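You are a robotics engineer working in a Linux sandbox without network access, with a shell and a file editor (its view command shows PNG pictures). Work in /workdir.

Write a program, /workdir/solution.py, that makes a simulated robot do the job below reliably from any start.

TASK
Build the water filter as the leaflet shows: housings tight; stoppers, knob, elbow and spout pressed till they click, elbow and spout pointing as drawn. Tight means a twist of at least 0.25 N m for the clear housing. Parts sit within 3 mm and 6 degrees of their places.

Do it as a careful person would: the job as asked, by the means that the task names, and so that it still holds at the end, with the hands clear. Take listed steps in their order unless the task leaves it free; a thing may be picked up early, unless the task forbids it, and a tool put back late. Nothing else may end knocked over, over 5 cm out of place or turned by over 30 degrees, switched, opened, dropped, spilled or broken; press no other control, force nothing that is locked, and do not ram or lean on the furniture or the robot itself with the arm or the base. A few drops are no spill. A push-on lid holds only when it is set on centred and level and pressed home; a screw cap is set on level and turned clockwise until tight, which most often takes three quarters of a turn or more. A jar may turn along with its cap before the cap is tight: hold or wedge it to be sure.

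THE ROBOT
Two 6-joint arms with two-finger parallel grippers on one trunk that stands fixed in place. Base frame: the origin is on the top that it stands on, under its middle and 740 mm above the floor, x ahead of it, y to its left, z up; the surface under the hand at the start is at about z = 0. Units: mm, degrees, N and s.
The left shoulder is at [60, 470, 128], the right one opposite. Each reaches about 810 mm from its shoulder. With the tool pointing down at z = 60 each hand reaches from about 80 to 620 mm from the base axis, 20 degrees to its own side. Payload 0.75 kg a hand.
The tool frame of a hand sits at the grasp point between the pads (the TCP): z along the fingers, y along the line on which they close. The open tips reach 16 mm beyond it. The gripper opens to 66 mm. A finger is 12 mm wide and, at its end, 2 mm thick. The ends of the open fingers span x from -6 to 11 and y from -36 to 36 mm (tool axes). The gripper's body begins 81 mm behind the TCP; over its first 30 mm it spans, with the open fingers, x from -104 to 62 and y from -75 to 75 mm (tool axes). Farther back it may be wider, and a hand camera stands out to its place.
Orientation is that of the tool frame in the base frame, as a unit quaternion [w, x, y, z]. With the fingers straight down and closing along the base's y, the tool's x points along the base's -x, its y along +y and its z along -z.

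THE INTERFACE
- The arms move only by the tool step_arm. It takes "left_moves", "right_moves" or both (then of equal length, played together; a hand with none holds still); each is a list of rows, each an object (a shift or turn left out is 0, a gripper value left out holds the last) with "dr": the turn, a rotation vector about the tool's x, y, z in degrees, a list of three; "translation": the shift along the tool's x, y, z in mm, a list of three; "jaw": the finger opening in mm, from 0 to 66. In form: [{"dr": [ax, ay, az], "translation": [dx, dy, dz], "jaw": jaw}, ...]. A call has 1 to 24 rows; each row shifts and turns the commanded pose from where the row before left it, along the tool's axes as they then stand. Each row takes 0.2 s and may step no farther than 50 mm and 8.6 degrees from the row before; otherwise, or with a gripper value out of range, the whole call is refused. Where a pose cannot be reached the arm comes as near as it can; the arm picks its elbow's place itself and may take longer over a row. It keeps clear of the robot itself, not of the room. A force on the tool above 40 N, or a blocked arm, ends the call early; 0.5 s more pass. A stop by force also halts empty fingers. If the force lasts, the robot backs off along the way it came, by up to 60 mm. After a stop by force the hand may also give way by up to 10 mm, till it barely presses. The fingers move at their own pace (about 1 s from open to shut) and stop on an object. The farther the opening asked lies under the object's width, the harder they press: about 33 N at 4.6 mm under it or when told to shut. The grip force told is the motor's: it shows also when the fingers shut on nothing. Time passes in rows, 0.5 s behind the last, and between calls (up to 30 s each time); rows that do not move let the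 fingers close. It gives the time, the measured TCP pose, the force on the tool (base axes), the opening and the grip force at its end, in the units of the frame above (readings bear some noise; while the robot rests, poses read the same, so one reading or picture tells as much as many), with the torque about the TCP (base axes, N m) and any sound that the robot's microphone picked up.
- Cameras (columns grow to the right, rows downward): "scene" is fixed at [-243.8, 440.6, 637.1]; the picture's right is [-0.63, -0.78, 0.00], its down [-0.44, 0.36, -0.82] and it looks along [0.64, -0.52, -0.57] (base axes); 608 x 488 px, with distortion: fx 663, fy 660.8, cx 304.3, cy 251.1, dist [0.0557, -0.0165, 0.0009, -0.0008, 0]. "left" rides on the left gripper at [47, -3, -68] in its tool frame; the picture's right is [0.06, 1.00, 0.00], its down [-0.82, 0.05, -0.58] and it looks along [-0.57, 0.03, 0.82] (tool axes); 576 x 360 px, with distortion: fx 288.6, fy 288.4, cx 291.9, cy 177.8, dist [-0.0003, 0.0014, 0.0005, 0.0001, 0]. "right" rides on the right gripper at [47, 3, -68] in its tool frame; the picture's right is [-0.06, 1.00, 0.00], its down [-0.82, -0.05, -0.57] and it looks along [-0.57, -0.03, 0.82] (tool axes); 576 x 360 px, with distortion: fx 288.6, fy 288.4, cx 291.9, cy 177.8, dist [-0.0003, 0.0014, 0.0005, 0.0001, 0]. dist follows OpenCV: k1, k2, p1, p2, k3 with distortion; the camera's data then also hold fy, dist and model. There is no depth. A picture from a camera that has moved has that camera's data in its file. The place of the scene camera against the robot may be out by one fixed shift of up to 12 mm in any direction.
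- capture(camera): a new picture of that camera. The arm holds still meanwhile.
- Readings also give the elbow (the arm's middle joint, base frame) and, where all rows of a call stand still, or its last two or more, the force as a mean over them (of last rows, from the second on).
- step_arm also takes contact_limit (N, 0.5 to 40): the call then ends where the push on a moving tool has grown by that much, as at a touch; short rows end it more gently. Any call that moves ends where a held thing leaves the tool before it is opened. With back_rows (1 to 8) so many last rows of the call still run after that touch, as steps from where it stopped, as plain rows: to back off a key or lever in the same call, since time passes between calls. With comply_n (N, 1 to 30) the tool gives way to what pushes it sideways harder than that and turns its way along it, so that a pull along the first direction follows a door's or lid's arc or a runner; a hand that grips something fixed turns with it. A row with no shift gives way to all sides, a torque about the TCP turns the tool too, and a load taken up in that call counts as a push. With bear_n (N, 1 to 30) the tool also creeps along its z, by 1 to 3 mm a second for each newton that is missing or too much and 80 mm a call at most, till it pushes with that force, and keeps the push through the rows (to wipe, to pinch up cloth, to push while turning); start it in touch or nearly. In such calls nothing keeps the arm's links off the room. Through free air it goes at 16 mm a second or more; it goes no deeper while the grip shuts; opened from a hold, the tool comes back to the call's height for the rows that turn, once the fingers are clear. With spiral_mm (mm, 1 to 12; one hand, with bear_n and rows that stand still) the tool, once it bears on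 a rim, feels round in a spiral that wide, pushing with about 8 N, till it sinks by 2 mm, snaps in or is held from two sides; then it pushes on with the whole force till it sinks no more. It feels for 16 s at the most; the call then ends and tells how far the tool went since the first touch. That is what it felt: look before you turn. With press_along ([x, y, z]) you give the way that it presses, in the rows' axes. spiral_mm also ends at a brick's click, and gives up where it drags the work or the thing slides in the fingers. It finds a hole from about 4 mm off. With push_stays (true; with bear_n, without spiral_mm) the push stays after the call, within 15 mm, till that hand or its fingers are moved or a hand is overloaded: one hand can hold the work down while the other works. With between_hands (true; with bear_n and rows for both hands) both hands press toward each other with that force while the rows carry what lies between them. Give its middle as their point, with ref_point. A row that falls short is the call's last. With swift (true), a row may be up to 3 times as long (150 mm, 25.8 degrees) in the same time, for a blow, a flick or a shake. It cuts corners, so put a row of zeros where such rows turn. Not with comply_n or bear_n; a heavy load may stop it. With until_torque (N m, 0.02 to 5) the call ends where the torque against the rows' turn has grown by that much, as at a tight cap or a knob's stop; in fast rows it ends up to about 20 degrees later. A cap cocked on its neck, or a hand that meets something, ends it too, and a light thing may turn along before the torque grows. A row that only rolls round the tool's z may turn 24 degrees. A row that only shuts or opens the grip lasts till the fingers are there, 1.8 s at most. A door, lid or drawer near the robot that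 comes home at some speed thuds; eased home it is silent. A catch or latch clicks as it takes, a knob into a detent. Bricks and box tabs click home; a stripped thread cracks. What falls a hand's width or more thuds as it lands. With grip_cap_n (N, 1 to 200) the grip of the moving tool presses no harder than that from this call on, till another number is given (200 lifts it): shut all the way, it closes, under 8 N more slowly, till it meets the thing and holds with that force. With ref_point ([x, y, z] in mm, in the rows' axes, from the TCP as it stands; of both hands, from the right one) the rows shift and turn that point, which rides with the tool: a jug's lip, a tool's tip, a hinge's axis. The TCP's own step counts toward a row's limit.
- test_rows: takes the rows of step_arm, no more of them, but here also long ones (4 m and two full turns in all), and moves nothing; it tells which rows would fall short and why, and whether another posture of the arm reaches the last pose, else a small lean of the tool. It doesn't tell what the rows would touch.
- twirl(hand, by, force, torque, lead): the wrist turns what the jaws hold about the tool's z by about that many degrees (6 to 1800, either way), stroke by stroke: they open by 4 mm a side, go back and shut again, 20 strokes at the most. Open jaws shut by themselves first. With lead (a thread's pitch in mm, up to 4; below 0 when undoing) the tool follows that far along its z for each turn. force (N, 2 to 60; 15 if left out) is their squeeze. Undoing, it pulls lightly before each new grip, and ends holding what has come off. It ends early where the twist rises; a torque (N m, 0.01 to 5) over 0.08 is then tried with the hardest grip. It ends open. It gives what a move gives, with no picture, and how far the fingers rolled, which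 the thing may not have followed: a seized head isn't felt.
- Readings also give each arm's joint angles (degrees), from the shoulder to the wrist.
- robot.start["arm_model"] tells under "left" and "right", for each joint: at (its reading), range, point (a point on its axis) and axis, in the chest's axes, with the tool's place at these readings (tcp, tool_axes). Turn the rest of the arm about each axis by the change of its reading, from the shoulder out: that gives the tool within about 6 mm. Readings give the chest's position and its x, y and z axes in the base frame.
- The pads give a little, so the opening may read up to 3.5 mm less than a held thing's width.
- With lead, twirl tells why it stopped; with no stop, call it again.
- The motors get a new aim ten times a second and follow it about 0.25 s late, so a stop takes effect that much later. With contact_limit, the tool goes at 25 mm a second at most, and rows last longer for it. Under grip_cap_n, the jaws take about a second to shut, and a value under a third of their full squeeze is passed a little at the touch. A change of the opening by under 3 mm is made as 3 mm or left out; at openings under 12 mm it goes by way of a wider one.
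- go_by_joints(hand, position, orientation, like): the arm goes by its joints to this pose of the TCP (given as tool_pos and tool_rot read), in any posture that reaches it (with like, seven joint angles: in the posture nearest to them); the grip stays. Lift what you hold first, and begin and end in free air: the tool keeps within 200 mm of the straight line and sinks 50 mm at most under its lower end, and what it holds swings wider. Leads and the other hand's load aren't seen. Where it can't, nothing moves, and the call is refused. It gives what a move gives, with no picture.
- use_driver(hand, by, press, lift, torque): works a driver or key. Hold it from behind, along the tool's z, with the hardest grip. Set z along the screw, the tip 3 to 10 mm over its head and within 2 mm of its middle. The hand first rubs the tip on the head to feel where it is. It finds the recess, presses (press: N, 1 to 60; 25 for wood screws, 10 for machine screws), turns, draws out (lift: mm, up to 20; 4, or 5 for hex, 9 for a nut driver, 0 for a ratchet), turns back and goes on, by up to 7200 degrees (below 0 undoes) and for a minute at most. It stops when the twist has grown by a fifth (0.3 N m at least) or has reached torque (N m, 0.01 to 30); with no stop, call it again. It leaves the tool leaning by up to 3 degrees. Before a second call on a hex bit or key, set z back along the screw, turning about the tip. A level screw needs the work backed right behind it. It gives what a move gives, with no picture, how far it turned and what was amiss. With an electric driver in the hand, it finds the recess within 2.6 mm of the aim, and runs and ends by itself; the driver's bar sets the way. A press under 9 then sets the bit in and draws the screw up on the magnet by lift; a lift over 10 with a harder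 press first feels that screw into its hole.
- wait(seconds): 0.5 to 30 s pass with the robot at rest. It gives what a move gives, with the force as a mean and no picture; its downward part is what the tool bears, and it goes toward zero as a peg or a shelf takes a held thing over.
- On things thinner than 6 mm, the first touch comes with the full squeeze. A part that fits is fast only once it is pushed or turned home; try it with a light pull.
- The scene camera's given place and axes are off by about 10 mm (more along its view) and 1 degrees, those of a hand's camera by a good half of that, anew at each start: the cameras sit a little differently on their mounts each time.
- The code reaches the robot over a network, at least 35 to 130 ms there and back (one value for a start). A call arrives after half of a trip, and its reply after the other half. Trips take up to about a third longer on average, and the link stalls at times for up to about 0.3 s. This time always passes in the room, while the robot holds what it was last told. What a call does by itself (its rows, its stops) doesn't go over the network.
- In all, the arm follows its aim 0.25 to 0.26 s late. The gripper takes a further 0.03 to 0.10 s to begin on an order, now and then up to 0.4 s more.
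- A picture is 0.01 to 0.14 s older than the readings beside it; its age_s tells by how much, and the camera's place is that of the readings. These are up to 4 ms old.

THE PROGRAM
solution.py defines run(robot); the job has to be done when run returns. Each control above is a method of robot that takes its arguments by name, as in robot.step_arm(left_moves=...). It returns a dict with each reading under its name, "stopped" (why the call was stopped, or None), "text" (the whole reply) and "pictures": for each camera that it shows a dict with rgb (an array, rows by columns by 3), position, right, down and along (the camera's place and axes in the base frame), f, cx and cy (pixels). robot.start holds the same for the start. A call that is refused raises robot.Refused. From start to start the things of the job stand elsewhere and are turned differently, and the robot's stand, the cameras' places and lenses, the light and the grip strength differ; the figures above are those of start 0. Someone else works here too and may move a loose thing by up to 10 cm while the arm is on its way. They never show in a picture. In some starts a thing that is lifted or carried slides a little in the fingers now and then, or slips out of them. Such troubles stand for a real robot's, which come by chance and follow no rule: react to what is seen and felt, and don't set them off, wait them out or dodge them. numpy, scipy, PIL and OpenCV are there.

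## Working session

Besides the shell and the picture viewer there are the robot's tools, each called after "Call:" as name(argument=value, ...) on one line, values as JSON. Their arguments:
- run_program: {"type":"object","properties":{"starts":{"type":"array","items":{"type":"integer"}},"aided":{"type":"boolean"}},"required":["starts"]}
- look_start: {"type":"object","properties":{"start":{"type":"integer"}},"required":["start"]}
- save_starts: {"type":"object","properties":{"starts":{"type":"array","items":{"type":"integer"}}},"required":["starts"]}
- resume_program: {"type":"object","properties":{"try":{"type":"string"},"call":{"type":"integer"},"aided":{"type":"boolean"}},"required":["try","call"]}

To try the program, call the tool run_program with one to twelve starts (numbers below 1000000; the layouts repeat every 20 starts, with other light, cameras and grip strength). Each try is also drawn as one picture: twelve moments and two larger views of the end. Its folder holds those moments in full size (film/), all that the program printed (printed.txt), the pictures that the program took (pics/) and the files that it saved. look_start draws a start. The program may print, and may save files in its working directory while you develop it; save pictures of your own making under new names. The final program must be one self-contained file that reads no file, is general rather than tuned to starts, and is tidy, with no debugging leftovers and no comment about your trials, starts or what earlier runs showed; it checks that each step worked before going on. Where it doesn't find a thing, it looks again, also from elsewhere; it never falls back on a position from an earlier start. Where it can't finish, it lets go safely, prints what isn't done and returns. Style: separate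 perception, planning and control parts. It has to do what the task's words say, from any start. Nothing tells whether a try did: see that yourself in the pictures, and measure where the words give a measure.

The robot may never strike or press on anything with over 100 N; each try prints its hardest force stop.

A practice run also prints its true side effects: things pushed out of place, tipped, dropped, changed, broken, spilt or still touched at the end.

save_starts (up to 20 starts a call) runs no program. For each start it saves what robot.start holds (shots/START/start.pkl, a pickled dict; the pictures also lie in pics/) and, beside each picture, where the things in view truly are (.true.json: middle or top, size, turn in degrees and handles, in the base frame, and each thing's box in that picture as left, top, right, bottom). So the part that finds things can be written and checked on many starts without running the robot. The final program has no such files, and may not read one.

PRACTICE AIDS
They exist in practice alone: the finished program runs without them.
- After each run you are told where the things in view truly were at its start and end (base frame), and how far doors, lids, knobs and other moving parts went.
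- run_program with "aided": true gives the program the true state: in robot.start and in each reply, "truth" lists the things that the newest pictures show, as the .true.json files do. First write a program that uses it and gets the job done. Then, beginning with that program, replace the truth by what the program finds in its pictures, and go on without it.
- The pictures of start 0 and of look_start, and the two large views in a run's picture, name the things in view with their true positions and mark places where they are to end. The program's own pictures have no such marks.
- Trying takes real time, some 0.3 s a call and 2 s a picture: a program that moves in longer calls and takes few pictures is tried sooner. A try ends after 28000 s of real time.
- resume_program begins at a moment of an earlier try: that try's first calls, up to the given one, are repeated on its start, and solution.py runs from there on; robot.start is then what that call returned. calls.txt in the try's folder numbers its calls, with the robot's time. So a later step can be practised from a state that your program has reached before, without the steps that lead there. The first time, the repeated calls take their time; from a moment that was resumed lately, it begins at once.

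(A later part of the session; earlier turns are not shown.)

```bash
                    self.world.move(thing, fit.pose)
                    thing.sure = thing.kind not in SMALL_PARTS
''')

sub('src/l_rig.py','''    def look_at(''','''    def approach(self, arm, tool, opening):
        """Brings the hand to a pose with its fingers this far apart; it travels with the narrower opening."""
        if opening < arm.jaw - 2:
            arm.set_jaw(opening)
        self.travel(arm, arm.joints_for(tool))
        if opening > arm.jaw + 1:
            arm.set_jaw(opening)

    def views_of(self, target, distance):
        """Pictures of a place from three sides, by the nearest empty hand that can see it."""
        empty = [arm for arm in self.arms.values() if not arm.held]
        for arm in sorted(empty, key=lambda arm: abs(length(target - arm.model.root[:3, 3]) - 350)):
            views = []
            for wish in ((0, 20, 50), (30, 0, 0), (0, -20, -50)):
                with contextlib.suppress(NoWay):
                    views.append(self.look_at(arm.side, target, (distance, *wish)))
            if len(views) > 1:
                return views
        return []

    def look_at(''')
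sub('src/a_geometry.py','import functools','import contextlib\nimport copy\nimport functools')
sub('src/e_vision.py','''        shown = np.concatenate([sample(view.colours[colour], view.pixels(points))[self._visible(view, points)]
                                for view in self.views])
        return (shown.sum() + 0.1)''','''        shown = [value for view in self.views
                 for value in sample(view.colours[colour], view.pixels(points))[self._visible(view, points)]]
        return (sum(shown) + 0.1)''')

sub('src/i_planner.py','''def reachable(''','''class NoWay(Failure):
    """The arms cannot get there."""


class Lost(Failure):
    """A thing is not where it was thought to be."""

    def __init__(self, thing):
        super().__init__(f"the {thing.kind.name} is not where it was")
        self.thing = thing


class GiveUp(Exception):
    """The job cannot be finished; the text says why."""


def reachable(''','raise Failure("there is no free','raise NoWay("there is no free','raise Failure(f"the {model.side} hand','raise NoWay(f"the {model.side} hand',
'raise Failure(f"no grasp','raise NoWay(f"no grasp','raise Failure(f"no hand can','raise NoWay(f"no hand can',
'''    """One grasp: the pose of the tool in the frame of the part."""

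    def __init__(self, pinch, yaw, lean):''','''    """One grasp: the pose of the tool in the frame of the part, and how far back the hand is free of the part."""

    def __init__(self, kind, pinch, yaw, lean):''',
'''-pinch.depth)


@functools.cache
def holds_of(kind):
    """All grasps in which the hand, coming in along its fingers, keeps clear of the part itself."""
    def is_clear(hold):
        balls = carried(np.array([hold.tool @ shift(z=-back) for back in np.linspace(0, APPROACH, 4)]),
                        hand_balls(hold.pinch.opening))
        return (distance_to(kind.solids, balls[..., :3]) - balls[..., 3]).min() > 2.0

    return list(filter(is_clear, (Hold(pinch, yaw, lean) for pinch in kind.pinches
                                  for yaw in pinch.yaws for lean in pinch.leans)))
''','''-pinch.depth)
        backs = np.arange(0.0, 130.0, 5.0)
        tools = np.array([self.tool @ shift(z=-back) for back in backs])
        balls = np.array([carried(tools, hand_balls(jaw)) for jaw in (0.0, pinch.opening)])
        shut, opened = (distance_to(kind.solids, balls[..., :3]) - balls[..., 3]).min(-1)
        self.retreat = max(APPROACH, backs[shut < 8].max(initial=0.0) + 5)
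        self.is_clear = opened.min() > 2.0


@functools.cache
def holds_of(kind):
    """All grasps in which the hand, coming in along its fingers, keeps clear of the part itself."""
    holds = [Hold(kind, pinch, yaw, lean) for pinch in kind.pinches for yaw in pinch.yaws for lean in pinch.leans]
    return [hold for hold in holds if hold.is_clear]


@functools.cache
def pokes_of(kind):
    """The ways to set the shut fingertips on top of a part."""
    pinch = Pinch(0, kind.skin[:, 2].max(), FINGER_TIP, play=0.0)
    return [Hold(kind, pinch, yaw, lean) for yaw in range(0, kind.symmetry or 1, 20) for lean in range(-30, 31, 10)]
''',
'''    """A pose for a part, with the cost of each arm and hold there. A socket is a thing that it must fit into."""

    def __init__(self, pose, socket=None, cost=0.0):
        self.pose, self.socket, self.cost = pose, socket, cost''','''    """A pose for a part. Its sockets are the things that it must fit into there, and how deep is its depth."""

    def __init__(self, pose, sockets=(), cost=0.0):
        self.pose, self.sockets, self.cost = pose, sockets, cost''',
'1.5 if place.socket else','1.5 if place.sockets else','@ turn(z=yaw), tray)','@ turn(z=yaw), [tray])',
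'''tools, pinch, depth):
        """The cost of taking or leaving a part at each tool pose, with the ways in and out."""
        offsets = [(0.0, 0.0), (APPROACH / 3, 0.0), (APPROACH * 2 / 3, 0.0), (APPROACH, 0.0)]
        offsets += [(0.0, rise) for rise in np.linspace(0, depth + HOVER, 3 + int(depth / 30))[1:]]
        joints = model.joints_for(np.stack([shift(z=rise) @ tools @ shift(z=-back) for back, rise in offsets], 1))
''','''tools, pinch, retreat, depth):
        """The cost of taking or leaving a part at each tool pose, with the ways in and out."""
        ways = [tools @ shift(z=-back) for back in np.linspace(0, retreat, 4)]
        ways += [shift(z=rise) @ tools for rise in np.linspace(0, depth + HOVER, 3 + int(depth / 30))[1:]]
        joints = model.joints_for(np.stack(ways, 1))
''',
'''    def _table(self, thing, place, lift):''','''    def _table(self, thing, holds, place, lift):''',
'''        kind, holds = thing.kind, holds_of(thing.kind)
        place.depth = self.world.depth_of(thing, place.pose)
        poses = shift(z=lift) @ place.pose @ kind.twins
''','''        place.depth = self.world.depth_of(thing, place.pose)
        poses = shift(z=lift) @ place.pose @ thing.kind.twins
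''','''        for pinch in kind.pinches:
            rows = [k for k, hold in enumerate(holds) if hold.pinch is pinch]
''','''        for pinch, retreat in {(hold.pinch, hold.retreat) for hold in holds}:
            rows = [k for k, hold in enumerate(holds) if (hold.pinch, hold.retreat) == (pinch, retreat)]
''','tools, pinch, place.depth)','tools, pinch, retreat, place.depth)','self._table(thing, place, 0.0)','self._table(thing, holds, place, 0.0)',
'self._table(thing, place, kind.drop)','self._table(thing, holds, place, kind.drop)','hold.pinch, 0.0)','hold.pinch, hold.retreat, 0.0)',
'self._stops(best.thing, seat)','self._stops(best.thing, seat.pose[:3, 3])','def _stops(self, thing, seat)','def _stops(self, thing, toward)',
'self._free_spots(thing, seat,','self._free_spots(thing, toward,','def _free_spots(self, thing, seat,','def _free_spots(self, thing, toward,','length(spots - seat.pose[:3, 3])','length(spots - toward)',
'''        spots[:, 2] = self.world.floor(spots)
''','''        spots[:, 2] = self.world.floor(spots)
        spots = spots[spots[:, 2] < DECK]
''',
'''        if best.cost >= OUT_OF_QUESTION:
            raise NoWay(f"no grasp brings the {best.thing.kind.name} to its seat")
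        return best
''','''        return best if best.cost < OUT_OF_QUESTION else self._make_room(best.thing, seat)

    def _make_room(self, thing, seat):
        """A move that takes another part out of the way of this one."""
        def nearness(kind, pose):
            return length(apply(pose, kind.skin) - thing.middle).min()

        others = [other for other in self.world.loose(*PARTS) if other is not thing]
        for other in sorted(others, key=lambda other: nearness(other.kind, other.pose))[:4]:
            pose, other.pose = other.pose, shift(z=2000)
            helps = self._first_move(thing, seat, self._stops(thing, seat.pose[:3, 3])).cost < OUT_OF_QUESTION
            other.pose = pose
            stops = self._stops(other, other.middle) if helps else []
            for stop in sorted(stops, key=lambda stop: -length(Thing(other.kind, stop.pose).middle - thing.middle)):
                move = self._first_move(other, stop, [])
                if move.cost < OUT_OF_QUESTION and apart(other.kind, stop.pose, pose) > 20:
                    return move
        raise NoWay(f"no grasp brings the {thing.kind.name} to its seat")

    def best_stance(self, thing, holds, places, side=None):
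        """The cheapest way for one arm, or either, to have a thing at one of the places with one of the holds."""
        moves = []
        for place in places:
            costs, twins = self._table(thing, holds, place, thing.kind.drop)
            for choice in np.flatnonzero(costs < OUT_OF_QUESTION):
                pose = place.pose @ thing.kind.twins[twins[choice]]
                moves.append(Move(thing, self.models[choice // len(holds)].side, holds[choice % len(holds)],
                                  place, pose, place, pose, costs[choice] + place.cost))
        moves = [move for move in moves if side in (None, move.side)]
        if not moves:
            raise NoWay(f"the hand has no room at the {thing.kind.name}")
        return min(moves, key=lambda move: move.cost)

    def set_aside(self, thing, hold, side):
        """A move that puts down a held thing at a safe place."""
        return self.best_stance(thing, [hold], self._stops(thing, thing.middle), side)
''')

sub('src/k_arm.py','''        self.held, self.in_hand = None, None
        self.sounds = []
''','''        self.held, self.hold = None, None
        self.clicks = 0
''','''        self.sounds += [line for line in reply["text"].splitlines() if line.startswith("heard")]
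''','''        self.clicks += count_clicks(reply)
''','''    @property
    def balls(self):''','''    @property
    def in_hand(self):
        """The pose of the held part in the tool frame."""
        return inverse(self.hold.tool)

    @property
    def balls(self):''','raise Failure(f"the {self.side} arm cannot','raise NoWay(f"the {self.side} arm cannot',
'''        picture = self.robot.capture(camera=self.side)["pictures"][self.side]
        return View(picture,''','''        reply = self.robot.capture(camera=self.side)
        self.clicks += count_clicks(reply)
        return View(reply["pictures"][self.side],''',
'''            if self.reply["stopped"] or "out of reach" in self.reply["text"]:
                self._forget_command()
                raise Failure(f"the {self.side} arm stopped: {self.reply['stopped'] or 'out of reach'}")
''','''            stopped = self.reply["stopped"] or "out of reach" in self.reply["text"]
            if stopped:
                self._forget_command()
            if self.held and ("left the tool" in self.reply["text"] or self.jaw < 0.4 * self.hold.pinch.width):
                thing, self.held = self.held, None
                thing.pose = self.tool @ self.in_hand
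                thing.pose[2, 3] -= apply(thing.pose, thing.kind.skin)[:, 2].min()
                raise Lost(thing)
            if stopped:
                raise Stopped(f"the {self.side} arm stopped: {self.reply['stopped'] or 'out of reach'}")
''','''class Arm:''','''class Stopped(Failure):
    """The robot ended a call early."""


def count_clicks(reply):
    heard = [line for line in reply.get("text", "").splitlines() if line.startswith("heard")]
    return sum("snap" in line or "click" in line for line in heard)


class Arm:''','def drive(self, aims, step, least=1):','def drive(self, aims, step, least=1, **options):','        self.send(rows)\n','        self.send(rows, **options)\n',
'def follow(self, path, step=35.0, learn=0.6):','def follow(self, path, step=35.0, learn=0.6, **options):','self.drive(aims, step)','self.drive(aims, step, **options)')
E
cat > src/n_handler.py <<'E'


# =============================================================================
# Control, part three: taking, setting, pressing and screwing.
# =============================================================================

PRESS_FORCES = (8, 13, 18, 23, 27, 31)
PECKS = [(0, 0), (0, 0), (2.5, 0), (-2.5, 0), (0, 2.5), (0, -2.5)]
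SCREW_GRIP = 22.0
TIGHT = 0.45


class Handler:
    """Does the planned moves. It looks and feels at each stage, and raises a Failure where one has not worked."""

    def __init__(self, rig, planner):
        self.rig, self.world, self.planner = rig, rig.world, planner

    def take(self, move):
        """Grips the part and lifts it free."""
        arm = self._grip(move)
        pose = arm.tool @ arm.in_hand
        way = pose[:3, 2] if pose[2, 2] > 0.98 else UP
        arm.glide(shift(*(move.source.depth + HOVER) * way) @ arm.model.tool(arm.goal), 8.0)
        return arm

    def _grip(self, move):
        thing, pinch, arm = move.thing, move.hold.pinch, self._stand_off(move)
        fit = track(Fitter([arm.look()], thing.kind.solids, self.world.blockers(thing)), thing.kind, move.start)
        if fit.count > 25 and quality(thing.kind, fit) < LIKELY:
            raise Lost(thing)
        thing.pose = nearest_twin(thing.kind, fit.pose, move.start)
        if apart(thing.kind, thing.pose, move.start) > 4:
            thing.sure = False
            raise Failure(f"the {thing.kind.name} has moved")
        self._reach(arm, thing.pose @ move.hold.tool)
        arm.set_jaw(0, thing.kind.grip)
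        if abs(arm.jaw - pinch.width) > 4:
            self._release(arm, move.hold)
            raise Lost(thing)
        in_hand = inverse(arm.tool) @ thing.pose
        in_hand[1, 3] = inverse(move.hold.tool)[1, 3]
        arm.held, arm.hold = thing, copy.copy(move.hold)
        arm.hold.tool = inverse(in_hand)
        return arm

    def _stand_off(self, move):
        arm = self.rig.use(move.side)
        self.rig.approach(arm, move.start @ move.hold.tool @ shift(z=-move.hold.retreat), move.hold.pinch.opening)
        return arm

    @staticmethod
    def _reach(arm, tool):
        """Lines the hand up and goes in along the fingers."""
        arm.settle(tool @ shift(z=min((inverse(tool) @ arm.tool)[2, 3] + 6, 0)), sideways=1.2, upward=3.0)
        arm.glide(tool @ shift(z=-5), 8.0)
        arm.settle(tool, sideways=1.0, tries=4)

    @staticmethod
    def _release(arm, hold):
        arm.held = None
        arm.set_jaw(hold.pinch.opening)
        arm.glide(arm.tool @ shift(z=-hold.retreat), 10.0)

    def put(self, arm, move, press=False):
        """Sets the held part in its place and lets go. It tells whether the part clicked."""
        thing, hover = move.thing, shift(z=move.place.depth + HOVER)
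        self.rig.travel(arm, arm.joints_for(hover @ move.end @ arm.hold.tool))
        clicks = arm.clicks
        for peck in PECKS:
            target = self._aim(arm, move)
            if self._lower(arm, shift(*peck) @ target, move.place) or arm.clicks > clicks:
                break
            arm.glide(hover @ shift(z=-self._height(arm, target)) @ arm.tool, 8.0, learn=0.0)
        else:
            raise Failure(f"the {thing.kind.name} does not go in")
        if press and arm.hold.pinch.presses:
            self._press(arm, target @ arm.hold.tool, arm.in_hand[:3, 3], clicks)
        if not thing.kind.drop:
            arm.bear(arm.tool, np.zeros(3))
        thing.pose = target
        self._release(arm, arm.hold)
        self._look_back(arm, thing)
        return arm.clicks > clicks

    def _look_back(self, arm, thing):
        fit = track(Fitter([arm.look()], thing.kind.solids, self.world.blockers(thing)), thing.kind, thing.pose)
        thing.sure = quality(thing.kind, fit) > FOUND and apart(thing.kind, fit.pose, thing.pose) < 2.5
        if thing.sure:
            thing.pose = fit.pose

    def _aim(self, arm, move):
        """Looks at the held part and its socket, and gives the pose that the part is to reach."""
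        view = self._regard(arm)
        target = self._find_seat(view, move.place.sockets, move.end, move.thing)
        tools = (shift(z=move.thing.kind.drop + 2) @ target @ arm.hold.tool)[None]
        joints = arm.joints_for(np.vstack([tools, tools @ shift(z=-arm.hold.retreat)]))
        if arm_gaps(self.world, arm.model, joints, hand_balls(arm.jaw), move.thing, False).min() < -3:
            raise NoWay(f"the {move.thing.kind.name} has shifted too far in the fingers")
        return target

    @staticmethod
    def _regard(arm):
        view = arm.look()
        fit = track_in_hand(view)
        if quality(arm.held.kind, fit) > LIKELY:
            arm.hold.tool = inverse(nearest_twin(arm.held.kind, fit.pose, view.tool @ arm.in_hand)) @ view.tool
        return view

    def _find_seat(self, view, sockets, seat, held=None):
        """The pose of a seat as this view shows it. It keeps track of the base, which can slide."""
        change = np.eye(4)
        for socket in sockets:
            guess, solids = change @ socket.pose, socket.kind.solids
            if socket.kind in TRAYS:
                solids = [solid for solid in solids if solid not in TRAY_SOLIDS]
            fit = track_socket(Fitter([view], solids, self.world.blockers(socket, held)), guess, seat)
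            if quality(socket.kind, fit) > FOUND:
                change = fit.pose @ inverse(socket.pose)
            elif socket.kind is BASE and fit.count > 80 and quality(BASE, fit) < LIKELY:
                raise Lost(socket)
            if socket.kind is BASE:
                slid = self.world.at_rest(BASE, change @ socket.pose) @ inverse(socket.pose)
                self.world.move(socket, slid @ socket.pose)
                seat[:], change = slid @ seat, change @ inverse(slid)
        return change @ seat

    @staticmethod
    def _height(arm, target):
        return (arm.tool @ arm.in_hand)[2, 3] - target[2, 3]

    def _lower(self, arm, target, place):
        """Lowers the held part in short steps, and tells whether it has come down to its place."""
        kind, tool, foot = arm.held.kind, target @ arm.hold.tool, arm.in_hand[:3, 3]
        height = max(place.depth, kind.drop) + 6
        if self._height(arm, target) < height:
            arm.glide(shift(z=height + 4 - self._height(arm, target)) @ arm.tool, 8.0)
        arm.settle(shift(z=height) @ tool, foot, upward=2.5)
        while height > kind.drop and self._height(arm, target) < height + 5:
            height = max(kind.drop, height - (15 if 24 < height < place.depth - 16 else 4))
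            arm.glide(shift(z=height) @ tool, 8.0, learn=0.3 * (height > min(place.depth - 2, 20)))
        if kind.drop:
            return self._height(arm, target) < kind.drop + 5
        arm.bear(shift(z=self._height(arm, target)) @ tool, -4.0 * UP, foot)
        if abs(self._height(arm, target) - kind.clicks) > 3:
            self._regard(arm)
        return abs(self._height(arm, target) - kind.clicks) < (3 if place.sockets else 6)

    @staticmethod
    def _press(arm, tool, point, clicks):
        """Pushes straight down at a point of the tool, harder and harder, until there is a click."""
        start = apply(arm.tool, point)
        for force in PRESS_FORCES:
            sunk = start[2] - apply(arm.tool, point)[2]
            if arm.clicks > clicks or sunk > 9 or arm.force[2] > 33:
                break
            arm.bear(shift(*(start - sunk * UP - apply(tool, point))) @ tool, -force * UP, point)

    def poke(self, thing):
        """Presses a seated part home with the shut fingertips. It tells whether the part clicked."""
        move = self.planner.best_stance(thing, pokes_of(thing.kind), [Place(thing.pose)])
        arm, tool, tips = self._stand_off(move), move.end @ move.hold.tool, (PAD_MIDDLE, 0, FINGER_TIP)
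        clicks = arm.clicks
        for height in (12, 5):
            arm.settle(shift(z=height) @ tool, tips)
        arm.glide(shift(z=-2) @ tool, 3.0, learn=0.0)
        self._press(arm, tool, tips, clicks)
        arm.bear(arm.tool, np.zeros(3))
        arm.glide(tool @ shift(z=-move.hold.retreat), 10.0)
        return arm.clicks > clicks

    def swivel(self, thing, seat):
        """Turns a part in its socket until it points as the seat does."""
        arm = self._grip(self.planner.best_stance(thing, holds_of(thing.kind), [Place(thing.pose)]))
        self._regard(arm)
        pose = arm.tool @ arm.in_hand
        thing.pose = pose @ turn(z=wrap(heading(seat[:3, 0]) - heading(pose[:3, 0])))
        try:
            arm.glide(thing.pose @ arm.hold.tool, 3.0, learn=0.0)
        finally:
            self._release(arm, arm.hold)
        self._look_back(arm, thing)

    def screw(self, thing, seat, angle):
        """Turns a housing clockwise by up to this angle, or back. It gives the angle where it got tight, if it did."""
        side, hold, first, stroke = self.planner.screw_stroke(thing)
        sense, arm = np.sign(angle), self.rig.use(side)
        first -= stroke * (sense < 0)
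        self.rig.approach(arm, shift(*thing.pose[:3, 3]) @ turn(z=first) @ hold.tool @ shift(z=-hold.retreat),
                          hold.pinch.opening)
        axis = shift(*self._find_seat(arm.look(), seat.sockets, seat.pose.copy())[:2, 3], thing.pose[2, 3])

        def tool_at(turned, yaw):
            sunk = min(sense * turned * THREAD_PITCH / 360, THREAD_LENGTH)
            return shift(z=-sunk) @ axis @ turn(z=first - sense * yaw) @ hold.tool

        turned, tight = 0.0, False
        self._reach(arm, tool_at(0.0, 0.0))
        while True:
            arm.set_jaw(0, SCREW_GRIP)
            if abs(arm.jaw - hold.pinch.width) > 4:
                self._release(arm, hold)
                raise Lost(thing)
            yaw, tight = self._stroke(arm, lambda yaw: shift(z=-sense) @ tool_at(turned + yaw, yaw), stroke, sense)
            turned += yaw
            if tight or turned >= abs(angle):
                break
            arm.set_jaw(hold.pinch.opening + 3)
            arm.follow(arm.joints_for(np.array([tool_at(turned, back) for back in np.linspace(yaw, 0, 16)[1:]])))
            arm.settle(tool_at(turned, 0.0), sideways=0.8, upward=3.0)
        thing.pose = shift(*(tool_at(turned, 0.0) @ inverse(hold.tool))[:3, 3])
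        self._release(arm, hold)
        return turned if tight else None

    @staticmethod
    def _stroke(arm, tool_at, stroke, sense):
        """One stroke of the gripping hand: how far it got, and whether the twist has shown the part to be tight."""
        yaw = 0.0
        while yaw < stroke - 1:
            yaws = np.linspace(yaw, min(yaw + 84, stroke), 13)
            try:
                arm.follow(arm.joints_for(np.array([tool_at(step) for step in yaws[1:]])), 12.0, learn=0.0,
                           **({"until_torque": 0.8 * TIGHT} if sense > 0 else {}))
                yaw, stiff = yaws[-1], arm.moment[2] > TIGHT / 2
            except Stopped:
                yaw, stiff = yaw - sense * turn_of(arm.tool @ inverse(tool_at(yaw)))[2], True
            if stiff:
                twists = []
                for yaw in yaw + np.array([2.0, 4.0, 6.0]):
                    arm.glide(tool_at(yaw), 3.0, learn=0.0)
                    twists.append(arm.moment[2])
                if np.median(twists) > TIGHT:
                    arm.bear(arm.tool, np.zeros(3))
                    return yaw, True
        return yaw, False
E
cat > src/o_job.py <<'E'


# =============================================================================
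# The job: the leaflet's steps in their order, each checked before the next.
# =============================================================================

SETBACKS = 6
MOST_MOVES = 14
FULL_THREAD = 360 * THREAD_LENGTH / THREAD_PITCH


class Job:
    def __init__(self, robot):
        self.rig = Rig(robot)
        self.world = self.rig.world
        self.planner = Planner(self.world, self.rig.models)
        self.handler, self.scout = Handler(self.rig, self.planner), Scout(self.rig)
        self.open_steps = [list(step) for step in STEPS]

    def build(self):
        for step in self.open_steps:
            passes = 2 * len(step)
            while step:
                try:
                    self._mount(*step[0])
                    del step[0]
                except Failure as failure:
                    passes -= 1
                    if not passes:
                        raise GiveUp(str(failure)) from failure
                    step.append(step.pop(0))

    def _seat(self, kind, on_base):
        pose = self.world.base.pose @ on_base
        under = [thing for thing in self.world.all(*CARTRIDGES)
                 if kind is STOPPER and length((thing.pose - pose)[:2, 3]) < 10]
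        return Place(pose, [self.world.base] + under)

    def _mount(self, kind, on_base):
        """Brings a part of this kind to its seat and makes it fast, getting over setbacks on the way."""
        setbacks = 0
        for _ in range(MOST_MOVES):
            try:
                if self._advance(kind, on_base):
                    return
            except Failure as failure:
                self._recover(failure)
                setbacks += 3 if isinstance(failure, NoWay) else 1
                if setbacks >= SETBACKS:
                    raise
        raise Failure(f"the {kind.name} does not get to its seat")

    def _advance(self, kind, on_base):
        """Makes one move, and tells whether the seat is filled after it."""
        for thing in self.world.loose(kind):
            if not thing.sure and not self.scout.examine(thing):
                raise Lost(thing)
        seat = self._seat(kind, on_base)
        move = self.planner.next_move(self.world.loose(kind), seat)
        thing, final = move.thing, move.place is seat
        clicked = self.handler.put(self.handler.take(move), move, press=final and kind.clicks)
        if final and (clicked or self._sits(thing, on_base)):
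            thing.mounted = True
            try:
                self._make_fast(thing, on_base, clicked)
            except Failure:
                thing.mounted = thing.sure = False
                raise
            if kind.clicks and kind.symmetry:
                self._point(thing, on_base)
        return thing.mounted

    def _sits(self, thing, on_base):
        """Whether the part is in its seat. In doubt it takes a closer look."""
        def is_close():
            miss = to_vector(inverse(seat) @ nearest_twin(thing.kind, thing.pose, seat))
            return length(miss[:2]) < 2.6 and abs(miss[2] - thing.kind.clicks) < 2.6 and length(miss[3:5]) < 5

        seat = self.world.base.pose @ on_base
        if not (thing.sure and is_close()) and not self.scout.examine(thing, [seat]):
            raise Lost(thing)
        return is_close()

    def _make_fast(self, thing, on_base, clicked):
        if thing.kind is HOUSING:
            self._tighten(thing, on_base)
        elif thing.kind.clicks and not clicked:
            if thing.kind is SPOUT or not (self.handler.poke(thing) or self.handler.poke(thing)):
                raise Failure(f"the {thing.kind.name} does not click")

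    def _tighten(self, thing, on_base):
        """Screws a housing down. One that binds too soon or never is unscrewed, to be set on anew."""
        turned = self.handler.screw(thing, self._seat(HOUSING, on_base), 1.6 * FULL_THREAD)
        if turned is not None:
            thing.sure = turned > 0.85 * FULL_THREAD
            if self._sits(thing, shift(z=-THREAD_LENGTH) @ on_base):
                return
        self.handler.screw(thing, self._seat(HOUSING, on_base), -(turned or FULL_THREAD) - 90)
        raise Failure("the housing does not run down its thread")

    def _point(self, thing, on_base):
        """Checks which way a clicked part points, and turns it if need be."""
        for _ in range(4):
            seat = self.world.base.pose @ on_base
            with contextlib.suppress(Failure):
                if thing.sure or self.scout.examine(thing, [seat]):
                    if abs(wrap(heading(thing.pose[:3, 0]) - heading(seat[:3, 0]))) < 3.5:
                        return
                    self.handler.swivel(thing, seat)
        raise GiveUp(f"the {thing.kind.name} does not point as drawn")

    def _recover(self, failure):
        """Finds what is lost and empties the hands."""
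        for _ in range(4):
            try:
                if isinstance(failure, Lost):
                    failure.thing.sure = False
                    self.scout.search(failure.thing)
                return self._empty_hands()
            except Failure as another:
                failure = another
        raise GiveUp(str(failure))

    def _empty_hands(self):
        for arm in self.rig.arms.values():
            if arm.held:
                self.handler.put(self.rig.use(arm.side), self.planner.set_aside(arm.held, arm.hold, arm.side))

    def stand_clear(self):
        with contextlib.suppress(Failure):
            self._empty_hands()
        for arm in self.rig.arms.values():
            with contextlib.suppress(Failure):
                self.rig.park(arm)


def run(robot):
    job = Job(robot)
    try:
        Survey(job.rig).run()
        job.build()
    except (GiveUp, Failure, robot.Refused) as reason:
        left = ", ".join(kind.name for step in job.open_steps for kind, _ in step)
        print(f"Stopped: {reason}. Not mounted: {left}.")
    job.stand_clear()
E
cat > dev/rec.py <<'E'


# ---- dev recorder ----
import pickle as _pickle, time as _time, traceback as _tb, sys as _sys, json as _json
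np.set_printoptions(precision=1, suppress=True, linewidth=220)
_LOG = open('log.txt', 'w'); _VIEWS = open('views.pkl', 'wb'); _N = dict(calls=0, views=0, t=0, truth=None)
def log(*a):
    print(f"[{_N['calls']}]", *[round(float(x), 2) if isinstance(x, (float, np.floating)) else x for x in a], file=_LOG); _LOG.flush()
class Rec:
    def __init__(s, robot): s._r = robot; s.start = robot.start; s.Refused = robot.Refused; s.truth = robot.start.get('truth')
    def __getattr__(s, name):
        def call(**kw):
            r = getattr(s._r, name)(**kw); _N['calls'] += 1; s.truth = _N['truth'] = r.get('truth'); _N['t'] = r.get('time', _N['t'])
            if name == 'capture':
                s.pic = list(r['pictures'].values())[0]
                if 'heard' in r.get('text', ''): log('CAPTURE', r['text'][:300])
            else:
                extra = [l for l in r['text'].split('\n') if l and not l.startswith(('left_', 'right_', 'chest', 'time', 'left joints allow', 'right joints allow', 'truth'))]
                if extra or r['stopped']: log('<<', ' | '.join(extra)[:170])
            return r
        return call
def _wrap(owner, name, after=None, before=None):
    f = owner[name] if isinstance(owner, dict) else getattr(owner, name)
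    def g(*a, **k):
        if before: before(*a, **k)
        r = f(*a, **k)
        if after: after(r, *a, **k)
        return r
    if isinstance(owner, dict): owner[name] = g
    else: setattr(owner, name, staticmethod(g) if isinstance(owner.__dict__[name], staticmethod) else g)
def _looked(v, self):
    v.number = _N['views']; _N['views'] += 1; pic = dict(self.robot.pic); pic['rgb'] = cv2.imencode('.png', np.asarray(pic['rgb']))[1]; W = _N['job'].world
    _pickle.dump(dict(n=v.number, call=_N['calls'], tag=_sys._getframe(2).f_code.co_name, side=self.side, pic=pic, joints=v.joints, jaw=v.jaw, errors=self.model.errors.copy(), mount0=self.model.nominal_mount, truth=self.robot.truth,
                      load=self.held and (self.held.kind.name, self.in_hand), world=[(t.kind.name, t.pose.copy()) for t in W.things if t is not self.held and t.kind.rests]), _VIEWS); _VIEWS.flush()
_wrap(Arm, 'look', _looked)
_TN = {'white cartridge': 'sediment', 'black cartridge': 'carbon', 'orange cartridge': 'ceramic'}
def tstr(t):
    c = sorted([u for u in _N['truth'] or [] if _TN.get(t.kind.name, t.kind.name) in u['name']], key=lambda u: length(u['centre'] - t.middle))
    return f"TRUE {np.array(c[0]['centre'])} y{c[0]['yaw']} t{c[0]['tilt']}" if c else ''
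def pstr(t): return f"{t.kind.name} {t.middle} y{wrap(heading(t.pose[:3, 0]) + 180):.0f} t{angle_between(t.pose[:3, 2], UP):.0f}"
def _fit(tag, kind, f, pose): log(' ', tag, f"v{_N['views'] - 1} q{quality(kind, f):.2f} n{f.count}", f.pose[:3, 3] - pose[:3, 3], turn_of(f.pose @ inverse(pose)))
_G = globals()
_wrap(_G, 'track', lambda f, fitter, kind, pose, reach=1: reach == 1 and _fit('track', kind, f, pose))
_wrap(_G, 'track_socket', lambda f, fitter, pose, seat: log('  socket', f'{f.score:.2f} n{f.count}', (f.pose @ inverse(pose) @ seat - seat)[:3, 3], turn_of(f.pose @ inverse(pose))))
_wrap(_G, 'track_in_hand', lambda f, v: _fit('inhand', v.load[0].kind, f, v.tool @ v.load[1]))
_wrap(Finder, 'find', lambda r, s, c, rad, *a, **k: log('  find', f"v{_N['views'] - 1} r{rad}", s.kind.name, [f"{s.merit(f):.2f} {pstr(Thing(s.kind, f.pose))[len(s.kind.name):]}" for f in r]))
_wrap(Handler, 'take', None, lambda s, m: log('MOVE', pstr(m.thing), m.side, f'w{m.hold.pinch.width} lean{m.hold.lean} cost{m.cost:.1f} ->', m.end[:3, 3], f'd{m.source.depth},{m.place.depth}', f"{_N['t']:.0f}s"))
_wrap(Handler, '_grip', lambda arm, s, m: log('  grip jaw', arm.jaw, arm.reply[arm.side + '_gripper_force'], 'off', to_vector(inverse(m.hold.tool) @ arm.hold.tool)[:3], tstr(m.thing)))
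_wrap(Handler, '_lower', lambda r, s, arm, T, p: log('  lower', 'ok' if r else 'BLOCKED', (arm.tool @ arm.in_hand - T)[:3, 3], 'f', arm.force))
_wrap(Arm, 'bear', lambda r, arm, pose, F, point=(0, 0, 0): F[2] < -5 and log('  bear', -F[2], apply(arm.tool, point), 'f', arm.force))
_wrap(Handler, '_look_back', lambda r, s, arm, t: log('  put', pstr(t), 'sure' if t.sure else 'UNSURE', tstr(t)))
_wrap(Handler, '_stroke', lambda r, arm, *a: log('  stroke', arm.side, round(r[0]), r[1], 'Mz', arm.moment[2], 'f', arm.force, 'lean', round(angle_between(arm.tool[:3, 2], -UP))))
_wrap(Handler, 'screw', lambda r, *a: log('SCREWED', r))
_wrap(Handler, 'poke', lambda r, *a: log('POKE', r))
_wrap(Handler, 'swivel', lambda r, *a: log('SWIVEL'))
_wrap(Scout, 'examine', lambda r, s, t, *a: log('EXAMINE', r, pstr(t), tstr(t)))
_wrap(Job, '_recover', None, lambda s, e: log('FAILURE', repr(e), [f.name for f in _tb.extract_tb(e.__traceback__) if f.name != 'g'][2:]))
def _snapshot(job, *a):
    arms = [dict({k: getattr(a, k) for k in ('command', 'goal', 'sag', 'leaning', 'joints', 'jaw')}, E=a.model.errors, M=a.model.nominal_mount) for a in job.rig.arms.values()]
    _pickle.dump((_N['calls'], [(t.kind.name, t.pose, t.mounted, t.sure) for t in job.world.things], arms, [[(k.name, p) for k, p in s] for s in job.open_steps]), _SNAPS); _SNAPS.flush()
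_SNAPS = open('snaps.pkl', 'wb'); _wrap(Job, '_advance', None, _snapshot)
_wrap(Job, '__init__', lambda r, s, robot: _N.update(job=s))
def restore(robot, folder, call):
    f = open(f'/workdir/runs/{folder}/snaps.pkl', 'rb'); K = {k.name: k for k in list(_G.values()) if isinstance(k, Kind)}
    while (d := _pickle.load(f))[0] < call: pass
    assert d[0] == call, d[0]
    robot.start = _pickle.load(open('/workdir/shots/0/start.pkl', 'rb')); job = Job(robot); W = job.world; W.things = []; _N['calls'] = call
    for n, p, m, s in d[1]: t = W.add(K[n], p); t.mounted, t.sure = m, s
    W.parked_arm = W.all(PARKED_ARM)[0]
    for a, s in zip(job.rig.arms.values(), d[2]): a.model.nominal_mount = s.pop('M'); a.model.set_errors(s.pop('E')); a.__dict__.update(s)
    job.open_steps = [[(K[n], p) for n, p in s] for s in d[3]]; return job
_run = run
def run(robot):
    robot = Rec(robot); t = _time.process_time()
    try:
        if not RESUME: return _run(robot)
        job = restore(robot, *RESUME); EXPERIMENT(job); job.stand_clear()
    except Exception: log(_tb.format_exc()); print('dev: exception')
    finally: log('END', f"{_N['t']:.0f}s cpu {_time.process_time() - t:.0f}s views {_N['views']}")
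RESUME = None; EXPERIMENT = Job.build
E
echo "" > dev/exp.py
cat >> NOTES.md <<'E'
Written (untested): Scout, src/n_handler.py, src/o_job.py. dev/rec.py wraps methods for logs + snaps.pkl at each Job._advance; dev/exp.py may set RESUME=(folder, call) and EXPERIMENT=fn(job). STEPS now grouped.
E
sed -i 's/s.n=0$/s.n=0; s.views_of=lambda *a:[]/' dev/replay.py; cat dev/plan0.py
```

```text
exec(open('/workdir/dev/env.py').read()); exec(open('/workdir/dev/tw.py').read())
M=[ArmModel(s,_ST) for s in('left','right')]
only=[a for a in sys.argv[1:] if not a.isdigit()]
for s in [int(a) for a in sys.argv[1:] if a.isdigit()]:
  out=[]; t0=time.time()
  for seed in ((0,1) if only else (0,)):
    W=true_world(s,seed); P=Planner(W,M)
    for kind,seat in STEPS:
        S=Place(W.base.pose@seat,W.base); txt=kind.name[:3]+':'; ts=[t for t in W.all(kind) if not t.mounted]
        if not ts: continue
        if only and kind.name[:3] not in only: ts[0].pose=S.pose@shift(z=-9*(kind is HOUSING)); ts[0].mounted=True; continue
        if only: txt+=f'[{W.gaps(as_balls(apply(ts[0].pose,kind.skin)),ts[0],False).min():.0f}]'
        for n in range(5):
            try: m=P.next_move(ts,S)
            except Failure: txt+='FAIL'; break
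            m.thing.pose=m.end; txt+=f"{m.side[0].upper()}{'abcdefghijk'[kind.pinches.index(m.hold.pinch)]}{m.hold.lean}"+(f"({m.cost:.0f})" if m.cost>8.5 else '')
            if m.place is S: m.thing.mounted=True; break
            txt+='>rack>' if m.place.socket else '>'
        if kind is HOUSING:
            try: r=P.screw_stroke(m.thing); txt+=f"/{r[0][0]}{r[1].lean},{r[3]:.0f}"
            except Failure: txt+='/FAIL'
        out.append(txt)
  print(s,' '.join(out),f'{time.time()-t0:.0f}s',flush=True)
```

```bash
cd /workdir && ls && wc -l src/*.py dev/*.py
```

```text
dev
pics
runs
shots
solution.py
src
start0
view
   101 src/a_geometry.py
   184 src/b_shapes.py
   147 src/c_parts.py
   100 src/d_kinematics.py
   303 src/e_vision.py
   100 src/f_calibration.py
   165 src/g_finder.py
   151 src/h_world.py
   327 src/i_planner.py
   141 src/k_arm.py
    56 src/l_rig.py
   173 src/m_scout.py
   235 src/n_handler.py
   145 src/o_job.py
    19 dev/dry.py
    52 dev/env.py
     1 dev/exp.py
    14 dev/exp010.py
    19 dev/exp014.py
    18 dev/exp017.py
    29 dev/fitbase.py
    25 dev/fitfinger.py
    26 dev/fitfinger2.py
    26 dev/fitkin.py
    16 dev/fitkin2.py
    27 dev/geo.py
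    25 dev/kin0.py
     8 dev/lay.py
    46 dev/lib0.py
    17 dev/mont.py
    23 dev/plan0.py
    14 dev/plan1.py
    20 dev/plan2.py
    80 dev/rec.py
    28 dev/replay.py
    59 dev/sfm.py
     6 dev/short.py
     5 dev/show.py
     4 dev/stub.py
     5 dev/sub.py
    98 dev/trk0.py
    20 dev/tw.py
    63 dev/x0.py
    29 dev/x1.py
   107 dev/x2.py
  3257 total
```

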